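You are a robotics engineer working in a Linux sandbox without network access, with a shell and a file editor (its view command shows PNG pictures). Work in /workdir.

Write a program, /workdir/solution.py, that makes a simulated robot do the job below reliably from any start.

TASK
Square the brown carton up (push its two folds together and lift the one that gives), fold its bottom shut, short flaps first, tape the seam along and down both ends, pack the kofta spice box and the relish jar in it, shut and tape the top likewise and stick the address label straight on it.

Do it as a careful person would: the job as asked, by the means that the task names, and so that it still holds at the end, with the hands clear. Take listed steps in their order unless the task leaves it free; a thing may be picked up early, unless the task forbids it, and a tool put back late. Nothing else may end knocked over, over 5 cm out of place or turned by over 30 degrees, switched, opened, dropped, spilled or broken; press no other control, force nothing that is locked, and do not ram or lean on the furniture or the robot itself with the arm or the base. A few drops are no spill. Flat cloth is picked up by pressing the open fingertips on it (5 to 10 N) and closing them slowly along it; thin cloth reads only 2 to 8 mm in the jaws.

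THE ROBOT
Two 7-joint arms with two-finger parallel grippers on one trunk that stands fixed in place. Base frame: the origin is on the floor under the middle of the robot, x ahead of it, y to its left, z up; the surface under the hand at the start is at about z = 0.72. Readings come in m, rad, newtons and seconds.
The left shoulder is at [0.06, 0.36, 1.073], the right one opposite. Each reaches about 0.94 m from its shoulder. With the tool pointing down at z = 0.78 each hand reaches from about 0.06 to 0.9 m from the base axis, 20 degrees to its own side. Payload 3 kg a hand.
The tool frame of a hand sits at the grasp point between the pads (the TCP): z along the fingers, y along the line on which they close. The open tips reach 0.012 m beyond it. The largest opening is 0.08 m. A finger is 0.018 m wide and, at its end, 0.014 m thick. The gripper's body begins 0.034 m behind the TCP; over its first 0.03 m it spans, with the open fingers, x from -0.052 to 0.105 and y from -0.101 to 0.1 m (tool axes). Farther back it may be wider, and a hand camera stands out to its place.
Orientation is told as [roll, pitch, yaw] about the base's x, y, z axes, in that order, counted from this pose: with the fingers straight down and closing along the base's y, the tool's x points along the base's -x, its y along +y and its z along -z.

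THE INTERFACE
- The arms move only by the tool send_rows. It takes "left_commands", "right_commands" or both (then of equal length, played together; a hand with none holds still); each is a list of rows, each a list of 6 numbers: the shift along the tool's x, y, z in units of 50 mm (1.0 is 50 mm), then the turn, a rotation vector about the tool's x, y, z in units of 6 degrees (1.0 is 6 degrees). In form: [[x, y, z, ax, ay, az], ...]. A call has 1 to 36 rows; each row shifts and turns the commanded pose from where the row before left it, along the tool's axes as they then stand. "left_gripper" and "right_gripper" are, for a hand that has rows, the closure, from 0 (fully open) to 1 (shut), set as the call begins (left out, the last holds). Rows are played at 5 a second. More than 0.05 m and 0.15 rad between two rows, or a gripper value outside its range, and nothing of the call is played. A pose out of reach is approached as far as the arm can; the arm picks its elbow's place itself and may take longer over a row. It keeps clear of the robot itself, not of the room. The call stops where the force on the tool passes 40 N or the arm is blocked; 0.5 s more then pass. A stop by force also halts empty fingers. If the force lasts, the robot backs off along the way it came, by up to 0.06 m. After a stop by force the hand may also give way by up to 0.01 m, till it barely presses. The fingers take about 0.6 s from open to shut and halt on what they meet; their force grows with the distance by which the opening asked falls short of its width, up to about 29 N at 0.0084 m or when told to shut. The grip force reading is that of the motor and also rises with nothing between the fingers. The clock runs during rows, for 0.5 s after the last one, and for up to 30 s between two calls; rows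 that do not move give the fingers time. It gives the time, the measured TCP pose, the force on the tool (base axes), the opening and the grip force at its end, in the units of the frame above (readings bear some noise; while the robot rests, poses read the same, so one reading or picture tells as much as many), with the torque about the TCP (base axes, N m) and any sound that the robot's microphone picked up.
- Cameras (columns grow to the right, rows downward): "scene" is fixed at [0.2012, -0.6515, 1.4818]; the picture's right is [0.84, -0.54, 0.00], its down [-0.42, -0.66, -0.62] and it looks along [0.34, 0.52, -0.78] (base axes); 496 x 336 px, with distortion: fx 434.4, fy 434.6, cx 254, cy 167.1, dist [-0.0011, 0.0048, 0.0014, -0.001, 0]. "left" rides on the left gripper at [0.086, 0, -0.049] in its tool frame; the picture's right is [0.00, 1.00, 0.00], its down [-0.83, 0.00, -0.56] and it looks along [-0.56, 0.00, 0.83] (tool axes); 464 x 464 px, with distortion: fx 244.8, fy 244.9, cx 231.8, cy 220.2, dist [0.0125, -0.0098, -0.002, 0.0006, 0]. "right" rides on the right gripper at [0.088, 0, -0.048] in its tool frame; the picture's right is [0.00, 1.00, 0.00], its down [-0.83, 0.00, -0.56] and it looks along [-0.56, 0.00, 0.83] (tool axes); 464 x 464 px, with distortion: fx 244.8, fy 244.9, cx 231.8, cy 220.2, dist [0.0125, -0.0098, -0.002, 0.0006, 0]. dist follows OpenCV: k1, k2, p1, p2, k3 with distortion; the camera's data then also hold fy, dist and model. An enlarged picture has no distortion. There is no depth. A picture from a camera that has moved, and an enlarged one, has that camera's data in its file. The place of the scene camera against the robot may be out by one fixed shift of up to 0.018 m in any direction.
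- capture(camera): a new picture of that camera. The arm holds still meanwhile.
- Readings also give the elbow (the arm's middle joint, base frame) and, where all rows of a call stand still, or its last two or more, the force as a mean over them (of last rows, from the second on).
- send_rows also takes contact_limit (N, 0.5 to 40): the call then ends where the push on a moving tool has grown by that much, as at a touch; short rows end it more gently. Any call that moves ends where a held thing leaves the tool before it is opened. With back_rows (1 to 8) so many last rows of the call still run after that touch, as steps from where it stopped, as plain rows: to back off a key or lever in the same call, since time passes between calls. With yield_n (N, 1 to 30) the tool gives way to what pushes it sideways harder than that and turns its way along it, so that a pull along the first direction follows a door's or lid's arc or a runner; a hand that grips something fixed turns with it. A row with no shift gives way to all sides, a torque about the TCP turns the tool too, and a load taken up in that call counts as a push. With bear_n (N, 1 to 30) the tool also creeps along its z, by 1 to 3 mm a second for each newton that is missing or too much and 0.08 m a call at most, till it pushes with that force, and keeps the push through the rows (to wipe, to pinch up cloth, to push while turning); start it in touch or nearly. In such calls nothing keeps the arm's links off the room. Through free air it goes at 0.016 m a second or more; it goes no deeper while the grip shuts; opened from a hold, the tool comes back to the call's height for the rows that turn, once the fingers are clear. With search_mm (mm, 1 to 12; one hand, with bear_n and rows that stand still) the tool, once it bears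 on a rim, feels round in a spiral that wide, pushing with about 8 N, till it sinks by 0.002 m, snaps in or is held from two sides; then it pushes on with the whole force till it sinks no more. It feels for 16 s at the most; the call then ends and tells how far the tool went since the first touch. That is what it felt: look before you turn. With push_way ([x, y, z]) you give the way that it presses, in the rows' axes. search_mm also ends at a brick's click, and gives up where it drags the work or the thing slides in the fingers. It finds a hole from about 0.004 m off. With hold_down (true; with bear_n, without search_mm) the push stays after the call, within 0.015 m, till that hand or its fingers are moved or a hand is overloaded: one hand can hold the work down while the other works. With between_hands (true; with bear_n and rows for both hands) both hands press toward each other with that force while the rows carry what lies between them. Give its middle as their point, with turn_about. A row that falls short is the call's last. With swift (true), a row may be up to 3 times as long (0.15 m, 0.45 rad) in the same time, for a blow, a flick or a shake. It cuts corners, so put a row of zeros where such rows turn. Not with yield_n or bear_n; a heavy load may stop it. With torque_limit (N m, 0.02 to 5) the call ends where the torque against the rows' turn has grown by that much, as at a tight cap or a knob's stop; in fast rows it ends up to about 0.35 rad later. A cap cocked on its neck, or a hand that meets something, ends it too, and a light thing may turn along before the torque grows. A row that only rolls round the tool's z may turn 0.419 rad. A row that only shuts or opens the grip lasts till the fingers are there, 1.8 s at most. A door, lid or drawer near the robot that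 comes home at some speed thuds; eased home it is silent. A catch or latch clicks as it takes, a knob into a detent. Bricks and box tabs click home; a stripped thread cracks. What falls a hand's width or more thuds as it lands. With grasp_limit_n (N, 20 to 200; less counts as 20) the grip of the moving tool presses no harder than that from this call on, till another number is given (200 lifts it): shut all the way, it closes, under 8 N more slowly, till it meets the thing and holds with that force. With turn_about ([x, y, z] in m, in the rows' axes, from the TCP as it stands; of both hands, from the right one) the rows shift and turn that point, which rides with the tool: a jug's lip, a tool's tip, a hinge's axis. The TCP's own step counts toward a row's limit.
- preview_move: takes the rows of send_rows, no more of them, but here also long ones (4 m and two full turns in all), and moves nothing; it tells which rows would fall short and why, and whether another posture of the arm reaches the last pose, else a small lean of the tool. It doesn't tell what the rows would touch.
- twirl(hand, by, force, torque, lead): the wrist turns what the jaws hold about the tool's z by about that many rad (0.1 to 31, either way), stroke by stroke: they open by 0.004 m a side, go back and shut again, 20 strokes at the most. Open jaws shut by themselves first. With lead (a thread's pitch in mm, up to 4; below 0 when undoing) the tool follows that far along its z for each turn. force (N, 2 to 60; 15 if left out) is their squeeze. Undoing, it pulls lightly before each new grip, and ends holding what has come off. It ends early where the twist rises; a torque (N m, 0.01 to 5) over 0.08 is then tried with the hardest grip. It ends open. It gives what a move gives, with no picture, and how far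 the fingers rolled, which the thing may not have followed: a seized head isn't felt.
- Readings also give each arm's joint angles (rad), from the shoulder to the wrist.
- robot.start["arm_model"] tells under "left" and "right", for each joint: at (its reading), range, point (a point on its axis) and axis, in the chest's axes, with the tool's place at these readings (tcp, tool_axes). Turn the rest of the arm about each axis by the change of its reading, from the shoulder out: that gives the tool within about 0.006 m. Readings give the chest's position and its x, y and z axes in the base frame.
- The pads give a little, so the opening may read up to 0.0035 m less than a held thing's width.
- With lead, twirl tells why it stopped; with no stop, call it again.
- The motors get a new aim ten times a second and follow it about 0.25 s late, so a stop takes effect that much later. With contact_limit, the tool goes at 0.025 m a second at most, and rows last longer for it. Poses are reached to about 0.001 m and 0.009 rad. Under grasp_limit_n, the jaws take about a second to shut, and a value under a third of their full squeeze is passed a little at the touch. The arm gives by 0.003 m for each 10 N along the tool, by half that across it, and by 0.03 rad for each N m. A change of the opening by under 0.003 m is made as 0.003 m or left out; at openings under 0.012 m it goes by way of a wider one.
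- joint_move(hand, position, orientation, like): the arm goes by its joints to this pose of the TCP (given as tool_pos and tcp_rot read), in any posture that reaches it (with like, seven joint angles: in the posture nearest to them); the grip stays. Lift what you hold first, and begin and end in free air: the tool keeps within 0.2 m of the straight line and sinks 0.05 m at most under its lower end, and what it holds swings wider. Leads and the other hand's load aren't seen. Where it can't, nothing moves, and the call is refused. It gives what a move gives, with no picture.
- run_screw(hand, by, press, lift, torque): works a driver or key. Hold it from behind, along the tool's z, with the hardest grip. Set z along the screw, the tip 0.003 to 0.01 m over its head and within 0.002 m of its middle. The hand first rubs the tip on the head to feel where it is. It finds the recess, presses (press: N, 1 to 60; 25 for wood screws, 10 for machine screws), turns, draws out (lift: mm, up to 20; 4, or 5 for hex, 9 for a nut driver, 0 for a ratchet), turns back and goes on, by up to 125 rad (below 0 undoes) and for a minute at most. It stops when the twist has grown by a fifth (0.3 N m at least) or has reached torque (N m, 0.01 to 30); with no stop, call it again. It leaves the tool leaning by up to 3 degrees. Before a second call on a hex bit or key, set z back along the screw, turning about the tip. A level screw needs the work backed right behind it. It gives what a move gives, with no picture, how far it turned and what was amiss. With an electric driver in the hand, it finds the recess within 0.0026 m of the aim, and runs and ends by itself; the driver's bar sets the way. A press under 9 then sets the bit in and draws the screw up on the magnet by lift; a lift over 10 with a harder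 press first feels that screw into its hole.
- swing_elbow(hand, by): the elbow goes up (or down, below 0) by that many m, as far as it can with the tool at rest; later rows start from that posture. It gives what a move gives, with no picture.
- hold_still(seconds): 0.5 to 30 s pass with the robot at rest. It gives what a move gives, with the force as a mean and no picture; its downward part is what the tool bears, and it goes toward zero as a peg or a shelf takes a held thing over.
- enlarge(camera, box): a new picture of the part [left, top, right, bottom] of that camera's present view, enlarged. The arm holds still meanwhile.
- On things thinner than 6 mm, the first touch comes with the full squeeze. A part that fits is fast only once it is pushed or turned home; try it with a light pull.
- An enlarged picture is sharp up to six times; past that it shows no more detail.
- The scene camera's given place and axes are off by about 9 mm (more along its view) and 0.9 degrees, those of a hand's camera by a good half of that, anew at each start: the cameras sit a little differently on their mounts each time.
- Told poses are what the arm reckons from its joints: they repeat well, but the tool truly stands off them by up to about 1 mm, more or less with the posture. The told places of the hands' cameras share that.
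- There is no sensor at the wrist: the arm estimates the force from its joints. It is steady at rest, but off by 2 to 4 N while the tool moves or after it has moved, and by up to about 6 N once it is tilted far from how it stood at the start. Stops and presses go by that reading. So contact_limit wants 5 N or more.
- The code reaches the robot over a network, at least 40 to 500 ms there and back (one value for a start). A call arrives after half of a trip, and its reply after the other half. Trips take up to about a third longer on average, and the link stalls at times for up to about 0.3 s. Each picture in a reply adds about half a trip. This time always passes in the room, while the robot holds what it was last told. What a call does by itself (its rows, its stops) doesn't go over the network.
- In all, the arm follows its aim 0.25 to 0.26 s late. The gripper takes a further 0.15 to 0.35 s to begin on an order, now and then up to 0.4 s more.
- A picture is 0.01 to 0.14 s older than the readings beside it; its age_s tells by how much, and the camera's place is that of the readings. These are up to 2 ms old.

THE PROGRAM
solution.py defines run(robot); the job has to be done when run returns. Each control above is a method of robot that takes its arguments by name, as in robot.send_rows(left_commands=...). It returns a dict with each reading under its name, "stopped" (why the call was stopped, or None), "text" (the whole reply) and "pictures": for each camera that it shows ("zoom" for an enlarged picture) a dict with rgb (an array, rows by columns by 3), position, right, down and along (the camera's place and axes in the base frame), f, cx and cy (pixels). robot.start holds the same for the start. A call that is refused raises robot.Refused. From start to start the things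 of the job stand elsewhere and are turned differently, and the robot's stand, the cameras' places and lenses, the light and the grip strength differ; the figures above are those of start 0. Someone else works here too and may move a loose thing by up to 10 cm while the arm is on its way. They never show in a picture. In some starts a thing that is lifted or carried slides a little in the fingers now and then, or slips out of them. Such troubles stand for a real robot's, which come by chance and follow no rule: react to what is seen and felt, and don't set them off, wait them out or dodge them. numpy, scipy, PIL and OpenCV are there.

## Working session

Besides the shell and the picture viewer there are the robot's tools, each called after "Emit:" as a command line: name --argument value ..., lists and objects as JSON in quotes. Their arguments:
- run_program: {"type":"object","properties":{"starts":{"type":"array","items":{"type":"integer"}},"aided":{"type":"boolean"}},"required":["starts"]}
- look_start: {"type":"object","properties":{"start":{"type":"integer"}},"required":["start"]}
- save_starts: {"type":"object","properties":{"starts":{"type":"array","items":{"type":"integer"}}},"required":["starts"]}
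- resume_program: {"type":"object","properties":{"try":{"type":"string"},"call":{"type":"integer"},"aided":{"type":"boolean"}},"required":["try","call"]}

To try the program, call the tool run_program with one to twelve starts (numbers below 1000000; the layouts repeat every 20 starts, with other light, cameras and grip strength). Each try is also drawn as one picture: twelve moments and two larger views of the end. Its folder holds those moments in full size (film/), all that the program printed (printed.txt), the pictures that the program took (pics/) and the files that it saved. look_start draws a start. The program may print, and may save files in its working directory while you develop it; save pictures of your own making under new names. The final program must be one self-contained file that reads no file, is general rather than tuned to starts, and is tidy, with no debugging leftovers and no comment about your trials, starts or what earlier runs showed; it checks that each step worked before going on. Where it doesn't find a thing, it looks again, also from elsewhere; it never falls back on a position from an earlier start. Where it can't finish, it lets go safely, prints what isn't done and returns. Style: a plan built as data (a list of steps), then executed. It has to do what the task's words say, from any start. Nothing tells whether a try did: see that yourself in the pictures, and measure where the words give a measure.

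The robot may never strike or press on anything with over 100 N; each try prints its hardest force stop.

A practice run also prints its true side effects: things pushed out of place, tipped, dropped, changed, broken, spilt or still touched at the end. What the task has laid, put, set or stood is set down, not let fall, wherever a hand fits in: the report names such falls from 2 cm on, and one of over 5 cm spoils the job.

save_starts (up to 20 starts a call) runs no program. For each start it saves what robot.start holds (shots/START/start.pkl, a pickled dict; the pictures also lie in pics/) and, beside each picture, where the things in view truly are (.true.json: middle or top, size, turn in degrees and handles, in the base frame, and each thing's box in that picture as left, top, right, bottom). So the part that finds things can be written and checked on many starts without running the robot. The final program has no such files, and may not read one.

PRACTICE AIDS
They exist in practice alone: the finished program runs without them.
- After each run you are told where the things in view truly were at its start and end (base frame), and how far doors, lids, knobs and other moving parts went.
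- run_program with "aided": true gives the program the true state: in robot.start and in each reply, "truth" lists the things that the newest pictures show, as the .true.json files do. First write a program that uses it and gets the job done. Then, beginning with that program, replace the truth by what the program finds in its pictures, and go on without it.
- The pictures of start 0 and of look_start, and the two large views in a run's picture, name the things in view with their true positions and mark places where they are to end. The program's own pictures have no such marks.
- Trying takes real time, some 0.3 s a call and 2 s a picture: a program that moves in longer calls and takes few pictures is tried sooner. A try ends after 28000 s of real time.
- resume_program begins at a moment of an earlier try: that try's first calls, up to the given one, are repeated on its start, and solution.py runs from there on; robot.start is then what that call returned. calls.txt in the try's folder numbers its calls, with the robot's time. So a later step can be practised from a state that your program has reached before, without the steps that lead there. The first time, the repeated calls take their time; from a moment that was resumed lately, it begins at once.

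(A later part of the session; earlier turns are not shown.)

```bash
cd /workdir; cat dev/base.py dev/ext.py
```

```text
import numpy as np, cv2, pickle, time
from scipy.spatial.transform import Rotation as Rot
from PIL import Image
np.set_printoptions(precision=4, suppress=True, linewidth=200)
R0 = np.diag([-1.0, 1.0, -1.0])
def V(*a): return np.array(a, float)
def unit(v): v=np.asarray(v,float); return v/np.linalg.norm(v)
def rot(axis, deg): return Rot.from_rotvec(unit(axis)*np.radians(deg)).as_matrix()
X,Y,Z = np.eye(3)
def rpy_to_R(r): return Rot.from_euler('xyz', r).as_matrix() @ R0
def R_to_rpy(R): return Rot.from_matrix(R @ R0.T).as_euler('xyz')
def frame(z, x=None, y=None):
    z=unit(z)
    if x is not None:
        x=unit(np.asarray(x,float)-z*np.dot(x,z)); y=np.cross(z,x)
    else:
        y=unit(np.asarray(y,float)-z*np.dot(y,z)); x=np.cross(y,z)
    return np.column_stack([x,y,z])
def down(yaw=0): return rot(Z,yaw)@R0
class Bot:
    def __init__(s, robot):
        s.r=robot; s.last=robot.start; s.truth={}; s.note(robot.start); s.n=0; s.cmd={h:s.pose(h) for h in ('left','right')}
    def note(s, o):
        if 'left_tool_pos' in o: s.last=o
        for l in o.get('text','').split('\n'):
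            if any(w in l for w in ('short','left the tool','slip')) and not l.startswith('truth'): print('  NOTE',l[:300])
        if 'out of reach' in o.get('text','') and o is not s.r.start and getattr(s,'strict',True): raise SystemExit(0)
        t=o.get('truth')
        if t:
            if isinstance(t,dict): t=t.get('things',t)
            for x in t: s.truth[x['name']]=x
        return o
    def pose(s,h): return V(*s.last[h+'_tool_pos']), rpy_to_R(s.last[h+'_tcp_rot'])
    def force(s,h): return V(*s.last[h+'_wrist_force'])
    def rows(s, start, way, step=0.04, turn=8.0):
        p,R=start; out=[]
        for q,Q in way:
            Q=R if Q is None else Q
            rv=Rot.from_matrix(R.T@Q).as_rotvec()
            n=max(1,int(np.ceil(max(np.linalg.norm(q-p)/step, np.degrees(np.linalg.norm(rv))/turn)-1e-9)))
            d=(q-p)/n; dR=Rot.from_rotvec(rv/n).as_matrix()
            for i in range(n):
                out.append(list(R.T@d/0.05)+list(np.degrees(rv/n)/6)); R=R@dR
            p=q
        return [[float(v) for v in r] for r in out]
    def go(s, h, way, grip=None, step=0.04, turn=8.0, pad=0, **kw):
        if isinstance(way,tuple): way=[way]
        way=list(way); Q0=s.cmd[h][1]
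        for i,(q,Q) in enumerate(way): Q0=Q0 if Q is None else Q; way[i]=(q,Q0)
        rows=s.rows(s.cmd[h], way, step, turn)+[[0.0]*6]*pad; s.cmd[h]=way[-1]
        while rows:
            a={h+'_commands':rows[:36]}; rows=rows[36:]
            if grip is not None: a[h+'_gripper']=grip
            o=s.note(s.r.send_rows(**a,**kw))
            if o['stopped']: print('  stopped',h,o['stopped'][:110]); s.cmd[h]=s.pose(h); break
        return o
    def shot(s, cam, name=None, box=None):
        o=s.note(s.r.capture(camera=cam) if box is None else s.r.enlarge(camera=cam, box=box))
        p=o['pictures'][cam if box is None else 'zoom']
        if name:
            Image.fromarray(p['rgb']).save(name+'.png'); pickle.dump((p,dict(s.truth)),open(name+'.pkl','wb'))
        return p
CAM_P=V(0.087,0,-0.0485); CAM_R=np.column_stack([V(0,1,0),V(-0.8265,0,-0.563),V(-0.563,0,0.8265)])
def cam_pose(eye, target, right):
    a=unit(target-eye); r=unit(right-a*np.dot(right,a)); d=np.cross(a,r)
    R=np.column_stack([r,d,a])@CAM_R.T
    return eye-R@CAM_P, R
def project(p, P):
    P=np.atleast_2d(P)-p['position']; z=P@p['along']
    return np.column_stack([p['cx']+p['f']*(P@p['right'])/z, p['cy']+p.get('fy',p['f'])*(P@p['down'])/z])
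def zoom_at(b, cam, P, half, name):
    p=b.shot(cam); u,v=project(p,P)[0]; d=np.dot(P-p['position'],p['along']); r=half*p['f']/d
    H,W=p['rgb'].shape[:2]; r=min(r,H/2-1); u=np.clip(u,r,W-r); v=np.clip(v,r,H-r)
    return b.shot(cam,name,[int(u-r),int(v-r),int(u+r),int(v+r)])
def go2(b, L, Rr, gl=None, gr=None, step=0.04, turn=8.0, pad=0, **kw):
    """L and Rr: equally long lists of waypoints, played together."""
    if isinstance(L,tuple): L=[L]; Rr=[Rr]
    cur=b.cmd; rows={'left':[],'right':[]}
    for wl,wr in zip(L,Rr):
        w={'left':wl,'right':wr}
        for h in w:
            if w[h] is None: w[h]=cur[h]
            if w[h][1] is None: w[h]=(w[h][0],cur[h][1])
        n=max(len(b.rows(cur[h],[w[h]],step,turn)) for h in w)
        for h in w:
            p,R=cur[h]; q,Q=w[h]; rv=Rot.from_matrix(R.T@Q).as_rotvec()
            way=[(p+(q-p)*k/n,R@Rot.from_rotvec(rv*k/n).as_matrix()) for k in range(1,n+1)]
            rows[h]+=b.rows(cur[h],way,1,90); cur[h]=w[h]
    for h in rows: rows[h]+=[[0.0]*6]*pad
    while rows['left']:
        a={h+'_commands':rows[h][:36] for h in rows}; rows={h:rows[h][36:] for h in rows}
        if gl is not None: a['left_gripper']=gl
        if gr is not None: a['right_gripper']=gr
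        o=b.note(b.r.send_rows(**a,**kw))
        if o['stopped']: print('  stopped2',o['stopped'][:110]); b.cmd={h:b.pose(h) for h in rows}; break
    return o
def st(b,tag=''):
    T=b.truth; c=T.get('brown carton',{})
    f=lambda n: T.get('brown carton '+n,{}).get('now')
    print(f"{tag} t={b.last['time']} L{b.pose('left')[0]} F{b.force('left')} w{b.last['left_width']} R{b.pose('right')[0]} F{b.force('right')} w{b.last['right_width']}\n     c={c.get('centre')} yaw {c.get('yaw')} tilt {c.get('tilt')} walls l,r {f('left wall')},{f('right wall')} bot l,r,f,b",[f(s+' bottom flap') for s in('left','right','front','back')],'top',[f(s+' top flap') for s in('left','right','front','back')])
def s1(b,tag=''):
    T=b.truth; c=T.get('brown carton',{})
    f=lambda n: T.get('brown carton '+n,{}).get('now')
    print(f"{tag} L{b.pose('left')[0]} F{b.force('left')} R{b.pose('right')[0]} F{b.force('right')} c={c.get('centre')} y{c.get('yaw')} t{c.get('tilt')} w{f('left wall')}")

def jm(b,h,p,R,like=None):
    kw={} if like is None else {'like':[float(v) for v in like]}
    o=b.note(b.r.joint_move(hand=h,position=[float(v) for v in p],orientation=[float(v) for v in R_to_rpy(R)],**kw)); b.cmd[h]=b.pose(h); return o
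def hand(a,tilt):
    t=np.radians(tilt); return frame(-Z*np.cos(t)+a*np.sin(t),x=-a)
def tcp(corner,R): return corner-R@V(-0.009,0,0.012)
def fl(b,tag=''):
    T=b.truth; c=T.get('brown carton',{})
    f=lambda n: T.get('brown carton '+n,{}).get('now')
    print(tag,f"c={c.get('centre')} y{c.get('yaw')} t{c.get('tilt')} w{f('left wall')} bot lrfb",[f(s+' bottom flap') for s in('left','right','front','back')],'top',[f(s+' top flap') for s in('left','right','front','back')],'FL',b.force('left'),'FR',b.force('right'))
ROLLER=V(0.1412,-0.0502,0); RR_=0.0123
def pick_gun(b,u=-0.045):
    b.go('right',(V(0.52,-0.58,1.0),down())); b.shot('right')
    g=b.truth['red tape gun']; c=V(*g['centre']); Rg=rot(Z,g['yaw'])
    p=c+Rg@V(u,-0.0172,0); R=Rg@R0
    b.go('right',[(p+Z*0.12,R),(p+Z*0.03,R)],grip=0.3); b.go('right',(p-Z*0.003,R),step=0.015,pad=1)
    b.go('right',(p-Z*0.003,R),grip=1.0,pad=4)
    p,R=b.pose('right'); b.gun=(R.T@(c+Rg@ROLLER-p), R.T@Rg)
    print('gripped',b.last['right_width'],b.last['right_finger_force'])
def gun_pose(b,roller,Rg):
    R=Rg@b.gun[1].T; return roller-R@b.gun[0],R
def gunR(travel,phi):
    """handle phi degrees up from the horizontal travel direction"""
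    t=unit(travel); f=np.radians(phi); u=-(t*np.cos(f)+Z*np.sin(f)); v=-t*np.sin(f)+Z*np.cos(f)
    return np.column_stack([u,v,np.cross(u,v)])
def gs(b,tag=''):
    p,R=b.pose('right'); g=b.truth.get('red tape gun',{}); Rg=R@b.gun[1]; ro=p+R@b.gun[0]
    print(tag,'roller',ro,'F',b.force('right'),'T',V(*b.last['right_torque']),'w',b.last['right_width'],'dc',(Rg.T@(V(*g['centre'])-(ro-Rg@ROLLER))).round(3),g['yaw'],g['tilt'],[l for l in b.last['text'].split('\n') if 'sound' in l or 'heard' in l])
def sq_geo(c,a):
    RL=hand(a,5); RR=hand(-a,5)
    S=lambda th: np.interp(th,[30,50,90],[0,0.04,0.085])
    def left(th,d):
        t=np.radians(th); c2=c+a*S(th); HL=c2-a*0.11+Z*0.0035
        p=tcp(c2-a*(0.11+0.0035*np.sin(t)-d)+Z*np.interp(th,[15,30,50],[0.003,0.0045,0.006]),RL)
        s=(0.059-0.0035*np.cos(t))/np.sin(t); y=-s*np.cos(t)+0.0035*np.sin(t)+0.048
        if th>45 and y-d>(HL-p)@a: p=p+a*((HL-p)@a-(y-d))
        return p,RL
    def right(th,d,dz):
        t=np.radians(th); C=c+a*(S(th)+0.11)+Z*0.0035+0.15*(np.cos(t)*a+np.sin(t)*Z)
        return tcp(C-a*d+Z*dz,RR),RR
    return left,right
def square(b, top=150):
    T=b.truth
    c=V(*T['brown carton']['centre']); c[2]=0.72; a=rot(Z,T['brown carton']['yaw'])@X
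    left,right=sq_geo(c,a)
    pl,pr=left(2,-0.01),right(2,-0.01,0.0)
    go2(b,[(pl[0]+Z*0.05,pl[1]),pl],[(pr[0]+Z*0.05,pr[1]),pr],gl=0.3,gr=0.3,step=0.02,pad=1)
    b.shot('left'); b.shot('right')
    go2(b,left(2,0.013),right(2,0.013,0.0),step=0.003,pad=2); s1(b,'push')
    D=lambda th: np.interp(th,[4,12,20,30,45,90],[0.013,0.009,0.006,0.004,0.003,0.003])
    DZ=lambda th: np.interp(th,[20,60,85,125,140],[0.0,-0.001,-0.003,-0.003,-0.001])
    last=2
    for th in (8,20,30,45,60,75,90):
        ts=np.linspace(last,th,6)[1:]
        go2(b,[left(t,D(t)) for t in ts],[right(t,D(t),DZ(t)) for t in ts],step=0.006,pad=2); last=th
        s1(b,f'arc {th}')
    p,R=b.cmd['left']; b.go('left',[(p-a*0.02+Z*0.05,R),(p-a*0.1+Z*0.2,R)]); s1(b,'left away')
    for th in (105,120,top,120,105,90):
        ts=np.linspace(last,th,6)[1:]
        b.go('right',[right(t,0.002,DZ(t) if th>last else 0.001) for t in ts],step=0.008,pad=2); last=th
        s1(b,f'arc {th}')
    p,R=b.cmd['right']; b.go('right',(p+a*0.02+Z*0.08,R)); b.shot('right'); fl(b,'squared')
def squeeze_pose(M,Rc,side,dn,U,alpha,over):
    """Rc columns: A (long axis), D (bottom->top), N. side +1: hand on +A end. U in carton coords (d,n)."""
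    A,D,N=Rc.T; u=unit(D*U[0]+N*U[1]); al=np.radians(alpha)
    R=frame(-u*np.cos(al)-side*A*np.sin(al), x=side*A*np.cos(al)-u*np.sin(al))
    return tcp(M+side*A*(0.1135-over)+D*dn[0]+N*dn[1],R),R
def carry(b,poses,dn,U,alpha,over,**kw):
    return go2(b,[squeeze_pose(M,Rc,-1,dn,U,alpha,over) for M,Rc in poses],[squeeze_pose(M,Rc,1,dn,U,alpha,over) for M,Rc in poses],**kw)
def lean(deg): return (np.sin(np.radians(deg)),np.cos(np.radians(deg)))
def turn_poses(P,a,roll,alpha,over,ul=20,al=42):
    """P: middle of the pivot axis. Left hand is a fixed pivot, the right hand leans away by roll degrees."""
    Rc=np.column_stack([a,np.cross(Z,a),Z])
    return squeeze_pose(P,Rc,-1,(0,0),lean(ul),al,over),squeeze_pose(P,Rc,1,(0,0),lean(roll),alpha,over)
def turn_go(b,states,**kw):
    ps=[turn_poses(*s) for s in states]
    return go2(b,[p[0] for p in ps],[p[1] for p in ps],**kw)
def flap_hand(out,tilt):
    """tool pointing down, leaning outward by tilt, camera on the outward side"""
    t=np.radians(tilt); return frame(-Z*np.cos(t)-out*np.sin(t),x=out)
def ang(b):
    T=b.truth; f=lambda n: T.get('brown carton '+n,{}).get('now')
    c=T['brown carton']
    return f"c={c['centre']} y{c['yaw']} t{c['tilt']} w{f('left wall')} bot {[f(s+' bottom flap') for s in('left','right','front','back')]} top {[f(s+' top flap') for s in('left','right','front','back')]} FL{b.force('left')} FR{b.force('right')}"
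def tipc(R,n):
    """offset from the TCP of the fingertip point that leads along -n (closed gripper)"""
    l=R.T@(-n); return R@V(np.sign(l[0])*0.009*min(1,abs(l[0])*8),0,0.012 if l[2]>-0.05 else 0.0)
def inward(h,out,th,r,tilt,off=0.0):
    """fingertip on the outer face of a flap folded in by th"""
    t=np.radians(th); R=flap_hand(out,tilt)
    e=-np.sin(t)*out+np.cos(t)*Z; n=np.cos(t)*out+np.sin(t)*Z
    return h+e*r+n*(0.002+off)-tipc(R,n),R
def AN(psi): A=rot(Z,psi)@X; return A,np.cross(Z,A)
def vert(h,out,lat,z,tilt): R=flap_hand(out,tilt); return h+out*lat+Z*z-R@V(-0.009,0,0.012),R
def up(pose,dz,d=0): return pose[0]+Z*dz+d,pose[1]
def cgeo(b,z=0.897):
    T=b.truth; g=T['brown carton']; A,N=AN(g['yaw']); w=np.radians(T['brown carton left wall']['now'])
    C=V(*g['centre'])+N*0.0018+0.075*(A*np.cos(w)+N*np.sin(w)); C[2]=z
    return C,A,N
def edge(h,out,th,tilt,over=0.0015,r=0.076):
    t=np.radians(th); R=flap_hand(out,tilt); e=-np.sin(t)*out+np.cos(t)*Z
    return h+e*r+out*0.002+R[:,2]*(over-0.012),R
def an(b):
    T=b.truth; f=lambda n: T.get('brown carton '+n,{}).get('now'); c=T['brown carton']
    r=lambda v: ' '.join('?' if x is None else f'{x:.0f}' for x in v)
    return f"{r(V(*c['centre'])*1000)} y{c['yaw']:.0f} t{c['tilt']} w{f('left wall'):.0f} b {r([f(s+' bottom flap') for s in('left','right','front','back')])} t {r([f(s+' top flap') for s in('left','right','front','back')])} FL {r(b.force('left'))} FR {r(b.force('right'))}"
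def g2(b,tag=''):
    p,R=b.pose('right'); ro=p+R@b.gun[0]
    print(tag,'ro',(ro*1000).round(1),an(b),'T',V(*b.last['right_torque']).round(2),[l for l in b.last['text'].split('\n') if 'sound' in l or 'heard' in l])
def gp(b,tag=''):
    """true pose of the gun in the right hand"""
    b.shot('right'); g=b.truth['red tape gun']; p,R=b.pose('right')
    c=R.T@(V(*g['centre'])-p); h=R.T@(V(*g['handles'][0])-p) if 'handles' in g else c*0
    print(tag,'gun in tool',(c*1000).round(1),(h*1000).round(1),'pivot',np.degrees(np.arctan2(c[2]-h[2],h[0]-c[0])).round(1),g['yaw'],g['tilt'],b.last['right_width'])
def g3(b,tag=''):
    p,R=b.pose('right'); ro=p+R@b.gun[0]; T=b.truth; f=lambda n: T.get('brown carton '+n,{}).get('now')
    r=lambda v: ' '.join('?' if x is None else f'{x:.0f}' for x in v)
    print(tag,'ro',r(ro*1000),'| c',r(V(*T['brown carton']['centre'])*1000),'| flaps',r([f(s) for s in('front bottom flap','back bottom flap')]),'| F',r(b.force('right')),'T',V(*b.last['right_torque']).round(1),'w',b.last['right_width'],[l for l in b.last['text'].split('\n') if 'heard' in l])
def lean_hand(out,tilt,eta=0):
    return rot(np.cross(Z,out),tilt)@frame(-Z,x=rot(Z,eta)@out)
def tip_on(P,n,R,half=V(0.009,0.014)):
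    l=R.T@(-n); return P-R@V(*(half*np.clip(l[:2]*8,-1,1)),0.012),R
def on_flap(h,out,th,r,R,side=1,gap=0.0):
    """fingertip on the outer (side=1) or inner (-1) face of a flap folded in by th"""
    t=np.radians(th); e=-np.sin(t)*out+np.cos(t)*Z; n=side*(np.cos(t)*out+np.sin(t)*Z)
    return tip_on(h+e*r+n*(0.002+gap),n,R)
def split(R,h):
    z=R[:,2]; ax=np.cross(-Z,z); s=np.linalg.norm(ax); rv=ax/s*np.arctan2(s,-z[2]) if s>1e-9 else V(0,0,0)
    x=(Rot.from_rotvec(-rv).as_matrix()@R)[:,0]; yaw=np.degrees(np.arctan2(-x[1],-x[0])); lo=-242 if h=='left' else -118
    return (yaw-lo)%360+lo,rv
def glide(h,a,c,n=None):
    (y0,r0),(y1,r1)=split(a[1],h),split(c[1],h); n=n or int(abs(y1-y0)//40)+1
    return [(a[0]+(c[0]-a[0])*t,Rot.from_rotvec(r0+(r1-r0)*t).as_matrix()@down(y0+(y1-y0)*t)) for t in np.arange(1,n+1)/n]
def fly(b,h,pose,then=(),**kw):
    kw.setdefault('step',0.048); kw.setdefault('turn',8.4)
    return b.go(h,glide(h,b.cmd[h],pose)+list(then),**kw)
def fly2(b,l,r,tl=(),tr=(),**kw):
    kw.setdefault('step',0.048); kw.setdefault('turn',8.4)
    return go2(b,glide('left',b.cmd['left'],l,6)+list(tl),glide('right',b.cmd['right'],r,6)+list(tr),**kw)
LO=V(-2.86,-1.73,-2.86,0.105,-2.86,-0.576,-3.648); HI=V(2.86,1.73,2.86,3.037,2.86,3.124,2.077)
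def mg(b):
    s=''
    for h in ('left','right'):
        q=V(*b.last[h+'_joint angles']); lo,hi=np.array(b.r.start['arm_model'][h]['range']).T if 'arm_model' in b.r.start else (LO,HI)
        m=np.minimum(q-lo,hi-q); s+=f' {h[0]}:{m.min():.2f}j{m.argmin()+1}'
    return s
def cpose(b,psi):
    """centre, A, N of the standing carton, A nearest to the heading psi"""
    T=b.truth; g=T['brown carton']; A,N=AN(g['yaw']); w=np.radians(wall(b)); c=V(*g['centre'])
    n=N if c[2]>0.81 else -N
    C=c+n*0.0018+0.075*(A*np.cos(w)+n*np.sin(w)); A=A*np.sign(A@AN(psi)[0])
    return C,A,np.cross(Z,A)
def sqz(P,N,th,beta,cam,over):
    out=-N; u=rot(N,th)@Z; be=np.radians(beta)
    z=-out*np.cos(be)-u*np.sin(be); x=cam*(u*np.cos(be)-out*np.sin(be)); R=frame(z,x=x)
    s=np.sign(beta) if beta else 1
    return P+out*(0.0785-over)+u*s*0.009-R@V(cam*s*0.009,0,0.012),R

def wall(b):
    for n,f in (('left',lambda v:v),('right',lambda v:v),('back',lambda v:180-v)):
        if 'brown carton '+n+' wall' in b.truth: return f(b.truth['brown carton '+n+' wall']['now'])
    return 88
def an(b):
    T=b.truth; f=lambda n: T.get('brown carton '+n,{}).get('now'); c=T['brown carton']
    r=lambda v: ' '.join('?' if x is None else f'{x:.0f}' for x in v)
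    return f"{r(V(*c['centre'])*1000)} y{c['yaw']:.0f} t{c['tilt']} w{wall(b):.0f} b {r([f(s+' bottom flap') for s in('left','right','front','back')])} t {r([f(s+' top flap') for s in('left','right','front','back')])} FL {r(b.force('left'))} FR {r(b.force('right'))}"
def glide(h,a,c,n=None):
    (y0,r0),(y1,r1)=split(a[1],h),split(c[1],h); n=n or int(abs(y1-y0)//25)+1
    r0=rot(Z,-y0)@r0; r1=rot(Z,-y1)@r1
    return [(a[0]+(c[0]-a[0])*t,rot(Z,y0+(y1-y0)*t)@Rot.from_rotvec(r0+(r1-r0)*t).as_matrix()@R0) for t in np.arange(1,n+1)/n]
def shift(b,c,R,d,Q):
    fly(b,'left',(c+Z*0.25,R),[(c+Z*0.04,R)],grip=0); b.go('left',(c,R),step=0.02,pad=1); b.go('left',(c,R),grip=1,pad=3)
    b.go('left',(c+Z*0.08,R)); fly(b,'left',(d+Z*0.08,Q),[(d+Z*0.01,Q)]); b.go('left',(d,Q),step=0.005,pad=1); b.go('left',(d,Q),grip=0,pad=2); b.go('left',(d+Z*0.25,Q)); b.shot('left')
```

```bash
cd /workdir/dev; for n in 16 22 23 25 26 27 28 30 31 32 33; do echo "#### e$n"; cat e$n.py; done
```

```text
#### e16
def run(robot):
    b=Bot(robot); b.shot('right')
    b.go('right',(V(0.5,-0.55,1.05),down())); b.shot('scene'); fl(b,'start')
    T=b.truth; c=V(*T['brown carton']['centre']); c[2]=0.72; a=rot(Z,T['brown carton']['yaw'])@X; d=np.cross(Z,a)
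    edge=V(*T['brown carton back bottom flap']['pivot'])-d*0.076
    print(edge)
    def RP(p): p=np.radians(p); return frame(d*np.cos(p)-Z*np.sin(p),x=-a)
    R=RP(45); p=edge-R@V(0,-0.011,-0.010)
    b.go('left',[(p+Z*0.15-d*0.03,RP(90)),(p-d*0.045+Z*0.01,R),(p-d*0.04,R)],grip=0.5); b.shot('left','a0')
    b.go('left',(p,R),step=0.015,pad=1); fl(b,'in'); b.shot('left','a1')
    b.go('left',(p+Z*0.015,R),grip=1.0,step=0.003,pad=1); fl(b,'shut'); print(b.last['left_width'])
    for dz,pt in((0.04,45),(0.08,45),(0.12,55),(0.15,75),(0.15,90)):
        b.go('left',(p+Z*dz+d*dz*0.6,RP(pt)),step=0.015,turn=5,pad=1); b.shot('scene'); fl(b,f'up {dz} {pt}'); print(b.last['left_width'],b.pose('left')[0])
    b.shot('scene','a2')
    q=V(0.55,-0.10,p[2]+0.15)
    b.go('left',(q,down()),step=0.02,turn=6,pad=2); b.shot('scene'); fl(b,'turned')
    for z in (0.99,0.975,0.962):
        q[2]=z; b.go('left',(q.copy(),down()),step=0.008,pad=1); fl(b,f'down {z}')
    b.shot('scene','a3'); b.shot('left','a4')
#### e22
def run(robot):
    b=Bot(robot)
    p,R=b.cmd['left']; q=V(0.62,-0.16,p[2]); b.go('left',[(q,R),(V(q[0],q[1],0.975),R)],step=0.03); q=V(q[0],q[1],0.963); b.go('left',(q,R),step=0.006,pad=1)
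    b.go('left',(q,R),grip=0.6,pad=3); b.go('left',[(q+Z*0.07,R),(V(0.57,0.0,1.05),R)]); b.shot('left'); b.shot('scene'); print('set',ang(b))
    C,A,N=cgeo(b); print(C)
    pose=lambda th,r,off=0:(inward(C-A*0.1115-Z*0.004,-A,th,r,55,off),inward(C+A*0.1115-Z*0.004,A,th,r,55,off))
    l,r=pose(0,0.06,off=0.03)
    go2(b,[(l[0]+Z*0.1-A*0.03,flap_hand(-A,30)),l],[(r[0]+Z*0.1+A*0.03,flap_hand(A,30)),r],gl=1,gr=1,pad=1); b.shot('left','b0'); b.shot('right'); print('in',ang(b))
    last=0
    rr=lambda t: np.interp(t,[0,20,45,90,120],[0.06,0.06,0.04,0.029,0.031])
    for th in (2,10,20,40,60,90,105,120,40):
        ws=[pose(t,rr(t)) for t in np.linspace(last,th,4)[1:]]; last=th
        go2(b,[w[0] for w in ws],[w[1] for w in ws],step=0.01,pad=3); print(th,ang(b))
    b.shot('left','b1'); b.shot('scene','b2')
#### e23
def run(robot):
    b=Bot(robot); b.shot('scene')
    C,A,N=cgeo(b)
    L=b.cmd['left']; Rr=b.cmd['right']
    go2(b,[up(L,0.04,-A*0.05),(V(0.58,0.0,1.05),down(-90))],[up(Rr,0.04,A*0.05),(V(0.5,-0.45,1.05),down(90))],gl=0.6)
    p=V(*b.truth['brown carton back bottom flap']['centre']); p[2]=0.96; R=down(b.truth['brown carton']['yaw'])
    b.go('left',(p+Z*0.06,R)); b.go('left',(p,R),step=0.02); b.go('left',(p,R),grip=1,pad=4)
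    q=V(0.575,-0.15+0.0768,0.96)
    b.go('left',[(p+Z*0.015,R),(q+Z*0.015,down())],step=0.015,turn=5); b.go('left',(q,down()),step=0.006,pad=1)
    b.go('left',(q,down()),grip=0.6,pad=3); b.go('left',[(q+Z*0.07,down()),(q+V(0,0.05,0.08),flap_hand(Y,10))],grip=None); b.shot('left'); b.shot('scene'); print('set',ang(b))
    C,A,N=cgeo(b); print(C)
    hb=C+N*0.0768; hf=C-N*0.0768
    l,r=inward(hb,N,0,0.06,25,0.01),inward(hf,-N,0,0.06,25,0.01)
    go2(b,[up(l,0.06),l],[up(r,0.06),r],gl=1,gr=1); b.shot('left','b0'); b.shot('right')
    last=0
    rr=lambda t: np.interp(t,[0,50,90],[0.06,0.05,0.04])
    for th in (2,6,10,15,20,30,50,70,90,20):
        ts=np.linspace(last,th,3)[1:]; last=th
        go2(b,[inward(hb,N,t,rr(t),25) for t in ts],[inward(hf,-N,t,rr(t),25) for t in ts],step=0.01,pad=3); print(th,ang(b))
    b.shot('scene','b2'); b.shot('left','b3')
#### e25
def run(robot):
    b=Bot(robot); b.shot('scene'); b.shot('left'); b.shot('right')
    C,A,N=cgeo(b); print(C,b.truth['brown carton front bottom flap']['pivot'])
    def hold(l,z,t): R=flap_hand(N,t); return C+N*l+Z*z-R@V(0,0,0.012),R
    hb=C+N*0.0768; hf=C-N*0.0768
    r=edge(hf,-N,0,25,-0.008)
    b.go('right',[up(b.cmd['right'],0.03),r],step=0.01,pad=1)
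    last=0
    for th in (0,6,12,20,30,40,50,60):
        ts=np.linspace(last,th,3)[1:]; last=th
        o=b.go('right',[edge(hf,-N,t,np.interp(t,[0,60],[25,35])) for t in ts],step=0.005,pad=2); print(th,an(b))
        if o['stopped']: return
    rr=lambda t: np.interp(t,[0,20,50,90],[0.068,0.06,0.05,0.042])
    b.shot('left','b1'); b.shot('right','b2')
    b.go('right',[inward(hf,-N,t,r,38) for t,r in((65,0.062),(75,0.05),(85,0.045),(92,0.042))],step=0.006,pad=2); print('shut',an(b))
    b.go('left',[hold(0.03,0.03,12),hold(0.03,0.11,12)],step=0.02,pad=1); print('up',an(b))
    l=inward(hb,N,0,0.068,40,0.012)
    b.go('left',[up(l,0.05),l],grip=1); last=0
    for th in (10,20,35,50,70,88):
        ts=np.linspace(last,th,3)[1:]; last=th
        o=b.go('left',[inward(hb,N,t,rr(t),40) for t in ts],step=0.007,pad=2); print(th,an(b))
        if o['stopped']: return
    go2(b,up(b.cmd['left'],0.06,N*0.02),up(b.cmd['right'],0.06,-N*0.02),step=0.015,pad=2); b.shot('left','b3');print('free',an(b))
#### e26
def run(robot):
    b=Bot(robot); b.shot('scene'); b.shot('left'); b.shot('right')
    C,A,N=cgeo(b); print(C,an(b))
    hb=C+N*0.0768; hf=C-N*0.0768
    l=edge(hb,N,0,25,-0.008)
    b.go('left',[up(l,0.04),l],grip=1,step=0.02,pad=1)
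    last=0
    for th in (0,12,30,50,60):
        ts=np.linspace(last,th,4)[1:]; last=th
        o=b.go('left',[edge(hb,N,t,np.interp(t,[0,60],[25,35])) for t in ts],step=0.005,pad=2); print(th,an(b))
        if o['stopped']: return
    b.go('left',[inward(hb,N,t,r,38) for t,r in((65,0.062),(75,0.05),(85,0.045),(92,0.042))],step=0.006,pad=2); print('shut',an(b))
    go2(b,up(b.cmd['left'],0.09,N*0.02),up(b.cmd['right'],0.09,-N*0.02),step=0.015,pad=2); b.shot('left','b3');print('free',an(b))
    b.go('right',(V(0.52,-0.55,1.05),down()),grip=0)
    C,A,N=cgeo(b)
    R=down(0); P=C-A*0.085
    b.go('left',[(P+Z*0.09,R)],grip=0,pad=1); b.shot('left','b4')
    for z in (0.05,0.035,0.025,0.018,0.014,0.012):
        b.go('left',(P+Z*z,R),step=0.006,pad=2); print(z,an(b))
    b.shot('left','b5')
    pick_gun(b); print('GUN',b.gun)
    p,R=b.cmd['right']; b.go('right',(p+Z*0.25,R)); print(b.last['right_joint angles'])
#### e27
def run(robot):
    b=Bot(robot); b.shot('scene'); b.shot("left"); b.shot("right")
    b.gun=(V(-0.188,-0.0328,-0.0065),np.diag([-1.,1,-1]))
    C,A,N=cgeo(b); print(C,an(b))
    p,R=b.cmd['left']; b.go('left',(p-Z*0.007,R),step=0.003,pad=2); print(an(b))
    G=lambda a,z,phi: gun_pose(b,C+A*a+Z*z,gunR(-A,phi))
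    w=G(0.15,0.04,95)
    b.go('right',[up(w,0,-N*0.1-A*0.04),w],pad=1); b.shot('left','c0'); g2(b,'pre')
    wall=0.1135+0.0123
    b.go('right',[G(0.145,-0.045,95),G(wall+0.008,-0.045,95)],step=0.02,pad=2); g2(b,'near')
    for a in (0.004,0,-0.003,-0.005):
        b.go('right',G(wall+a,-0.045,95),step=0.003,pad=2); g2(b,a)
    b.shot('scene','c1')
    for z in (-0.03,-0.015,-0.003):
        b.go('right',G(wall-0.005,z,95),step=0.005,pad=2); g2(b,z)
    b.shot('scene','c2')
    for t in (30,60,90):
        r=0.0123-0.005; t=np.radians(t)
        b.go('right',G(0.1135+r*np.cos(t),0.002+r*np.sin(t),95),step=0.004,pad=2); g2(b,t)
    for a in (0.095,0.075,0.055):
        b.go('right',G(a,0.002+0.0073,95),step=0.006,pad=2); g2(b,a)
    zoom_at(b,'scene',C+A*0.08,0.12,'c3'); b.shot('left','c4'); b.shot('right','c5')
    print(b.truth.keys())
#### e28
def run(robot):
    b=Bot(robot); b.shot('scene'); b.shot("left"); b.shot('right')
    C,A,N=cgeo(b); print(C,an(b))
    p,R=b.cmd['left']; b.go('left',(p-Z*0.007,R),step=0.003,pad=2); print(an(b))
    pick_gun(b,-0.030); print(b.gun); gp(b,'grip'); b.shot('right','h0')
    p,R=b.cmd['right']; b.go('right',(p+Z*0.08,R),step=0.015,pad=1); gp(b,'lift')
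    b.go('right',(p+Z*0.2,R),step=0.03,pad=1); gp(b,'lift')
    G=lambda a,z,phi: gun_pose(b,C+A*a+Z*z,gunR(-A,phi))
    w=G(0.15,0.04,95)
    w1=up(w,0,-N*0.1-A*0.04)
    p,R=b.cmd['right']; rv=Rot.from_matrix(R.T@w1[1]).as_rotvec()
    for k in (0.33,0.66,1):
        b.go('right',(p+(w1[0]-p)*k,R@Rot.from_rotvec(rv*k).as_matrix()),pad=1); gp(b,k)
    b.go('right',w,pad=1); gp(b,'pre'); b.shot('right','h1')
    wall=0.1135+0.0123
    b.go('right',[G(0.145,-0.045,95),G(wall+0.008,-0.045,95)],step=0.02,pad=2)
    for a in (0,-0.004,-0.008):
        b.go('right',G(wall+a,-0.045,95),step=0.003,pad=2); g2(b,a)
    gp(b,'wall')
    for z in (-0.025,-0.003):
        b.go('right',G(wall-0.008,z,95),step=0.005,pad=2); g2(b,z)
    for t in (30,60,90):
        r=0.0123-0.006; t=np.radians(t)
        b.go('right',G(0.1135-0.002+r*np.cos(t),0.002+r*np.sin(t),95),step=0.004,pad=2)
    for a in (0.095,0.075,0.055):
        b.go('right',G(a,0.002+0.0073,95),step=0.006,pad=2); g2(b,a)
    gp(b,'top')
    zoom_at(b,'scene',C+A*0.08,0.12,'c3'); b.shot('left','c4')
#### e30
def run(robot):
    b=Bot(robot); b.shot('scene'); b.shot("left"); b.shot('right')
    b.gun=(V(-0.1715,-0.033,-0.002),np.diag([-1.,1,-1]))
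    C,A,N=cgeo(b); print(C,an(b))
    G=lambda a,z,phi: gun_pose(b,C+A*a+Z*z,gunR(-A,phi))
    b.go('right',G(-0.03,0.06,70),turn=5)
    for z in (0.07,0.08,0.09,0.1,0.12,0.14,0.17):
        b.go('right',G(-0.03,z,70),step=0.01,turn=3,pad=1); g3(b,z)
        if 'snap' in b.last['text']: break
    b.shot('left','d0')
    b.go('right',[G(0.02,0.04,50),G(0.02,0.018,50)],step=0.02); b.go('right',G(0.02,0.009,50),step=0.004,pad=1); g3(b)
    b.go('right',G(-0.09,0.009,45),step=0.008,pad=1); g3(b); b.shot('left','d1')
    P=C+A*0.04
    b.go('left',[(P+Z*0.12+N*0.2,down(-120)),(P+Z*0.08,down(-180)),(P+Z*0.02,down(-180))],grip=0)
    b.go('left',(P+Z*0.008,down(-180)),step=0.004,pad=2); print(an(b))
    b.go('right',G(-0.108,0.009,35),step=0.005,turn=3,pad=1); g3(b)
    r=0.0123-0.004
    for t in (30,60,90):
        t=np.radians(t); b.go('right',G(-0.1115-r*np.sin(t),0.0005+r*np.cos(t),30),step=0.003,turn=3,pad=1); g3(b,round(np.degrees(t)))
    for z in (-0.01,-0.025,-0.04,-0.06,-0.08):
        b.go('right',G(-0.1135-0.0095,z,30),step=0.005,pad=1); g3(b,z)
    for phi in (40,50,60,70):
        b.go('right',G(-0.1135-0.0095,-0.08,phi),turn=3,pad=1); g3(b,phi)
        if 'snap' in b.last['text']: break
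    b.go('right',[G(-0.15,-0.07,phi),G(-0.15,0.05,phi)],step=0.02,pad=1); g3(b,'off')
    b.go('right',up(G(-0.05,0.1,phi),0,-N*0.25))
    b.go('left',[(P+Z*0.1,down(-180)),(P+Z*0.1-A*0.15+N*0.1,down(-60))])
    b.go('left',cam_pose(C+V(-0.25,0.05,0.1),C+V(-0.1,0,-0.03),Y)); b.shot('left','d2')
#### e31
def run(robot):
    b=Bot(robot); b.shot('scene'); b.shot("left"); b.shot('right')
    b.gun=(V(-0.1715,-0.033,-0.002),np.diag([-1.,1,-1]))
    C,A,N=cgeo(b); print(C,an(b))
    G=lambda a,z,phi: gun_pose(b,C+A*a+Z*z,gunR(-A,phi))
    b.go('right',G(0.01,0.009,50),step=0.008)
    b.go('right',G(-0.085,0.009,40),step=0.008,pad=1); g3(b); gp(b)
    P=C+A*0.05
    b.go('left',[(P+Z*0.12+N*0.2,down(-120)),(P+Z*0.08,down(-180)),(P+Z*0.025,down(-180))],grip=0,pad=1); print(an(b))
    b.go('left',(P+Z*0.007,down(-180)),step=0.004,pad=2); print(an(b))
    b.go('right',G(-0.112,0.010,30),step=0.005,turn=3,pad=1); g3(b)
    b.go('right',[G(-0.124,0.010,30),G(-0.132,0.002,30),G(-0.132,-0.010,30)],step=0.004,pad=1); g3(b,'round'); gp(b)
    for a in np.arange(-0.130,-0.118,0.0015):
        b.go('right',G(a,-0.010,30),pad=2); g3(b,round(a,4))
        if 'rip' in b.last['text'] or b.force('right')[0]<-9: break
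    for z in (-0.02,-0.03,-0.045,-0.06,-0.08):
        a+=0.0004
        b.go('right',G(a,z,30),step=0.005,pad=1); g3(b,z)
        if b.last['right_width']>0.026: break
    for phi in (40,48,54,60):
        b.go('right',G(a-0.002,z,phi),turn=3,pad=1); g3(b,phi)
        if 'snap' in b.last['text'] or b.last['right_width']>0.026: break
    gp(b)
    b.go('right',[G(-0.145,z,phi),G(-0.145,0.04,phi)],step=0.02,pad=1); g3(b,'off')
    b.go('left',[(P+Z*0.1,down(-180)),(P+Z*0.15+N*0.25,down(-90))])
    b.go('right',up(G(-0.05,0.1,phi),0,-N*0.3)); g3(b)
    b.go('left',[(C+V(-0.1,0.1,0.15),down(-20)),cam_pose(C+V(-0.25,0.03,0.1),C+V(-0.1,0,-0.03),Y)]); b.shot('left','d2')
#### e32
def run(robot):
    b=Bot(robot); b.shot('scene'); b.shot("left"); b.shot('right')
    b.gun=(V(-0.1715,-0.033,-0.002),np.diag([-1.,1,-1]))
    C,A,N=cgeo(b); print(C,an(b))
    G=lambda a,z,phi: gun_pose(b,C+A*a+Z*z,gunR(-A,phi))
    wall=0.1135+0.0123
    b.go('right',[G(0.145,-0.05,95),G(wall+0.008,-0.05,95)],step=0.02,pad=2); g3(b)
    for a in np.arange(0,-0.014,-0.0015):
        b.go('right',G(wall+a,-0.05,95),step=0.003,pad=2); g3(b,round(a,4))
        if 'rip' in b.last['text']: break
    a-=0.004
    for z in (-0.04,-0.03,-0.02,-0.008):
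        b.go('right',G(wall+a,z,95),step=0.005,pad=1); g3(b,z)
    b.go('right',[G(wall+0.004,0.0,93),G(wall,0.02,90),G(0.104,0.02,85)],step=0.005,pad=1); g3(b,'round')
    for z in (0.016,0.014,0.012,0.01):
        b.go('right',G(0.104,z,85),pad=2); g3(b,z)
        if 'rip' in b.last['text']: break
    p,R=b.cmd['left']
    b.go('left',[(p+Z*0.07,R),(p+Z*0.08+Y*0.2,R)]); g3(b,'left away')
    b.go('right',[G(0.10,0.010,60),G(0.09,0.009,50)],step=0.005,turn=4,pad=1); g3(b)
    b.go('right',G(0.0,0.009,50),step=0.008,pad=1); g3(b)
    for phi in (90,110,120,130,136,142,148):
        b.go('right',G(0,0.012,phi),turn=4,pad=1); g3(b,phi)
        if 'snap' in b.last['text'] or b.last['right_width']>0.026: break
    b.go('right',G(0,0.06,phi),pad=1); g3(b,'lift')
    b.go('right',up(G(0,0.1,80),0,-N*0.3)); g3(b)
    b.strict=False
    b.go('left',[cam_pose(C+V(0.17,0.12,0.07),C+V(0.11,0,-0.02),V(1,-0.5,0))]); b.shot('left','d2')
#### e33
def run(robot):
    b=Bot(robot); b.strict=False
    def view(eye,tgt,yaw): return cam_pose(V(*eye),V(*tgt),rot(Z,yaw)@Y)
    go2(b,view((0.42,0.13,1.2),(0.55,0.1,0.72),0),view((0.42,-0.42,1.2),(0.55,-0.42,0.72),0),pad=1)
    b.shot('left','L0'); b.shot('right','R0'); b.shot('scene','S0')
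    b.go('right',view((0.52,-0.36,1.08),(0.55,-0.25,0.72),90),pad=1); b.shot('right','R1')
    b.go('right',view((0.42,-0.22,1.05),(0.55,-0.22,0.72),0),pad=1); b.shot('right','R2')
    b.go('right',view((0.66,-0.3,1.08),(0.55,-0.25,0.72),160),pad=1); b.shot('right','R3')
    b.go('right',view((0.45,-0.55,1.08),(0.58,-0.55,0.72),0),pad=1); b.shot('right','R4')
    b.go('left',view((0.52,0.06,1.08),(0.55,-0.05,0.72),-90),pad=1); b.shot('left','L1')
    b.go('left',view((0.42,-0.1,1.05),(0.55,-0.1,0.72),0),pad=1); b.shot('left','L2')
    b.go('left',view((0.64,0.05,1.08),(0.55,0.0,0.72),-160),pad=1); b.shot('left','L3')
```

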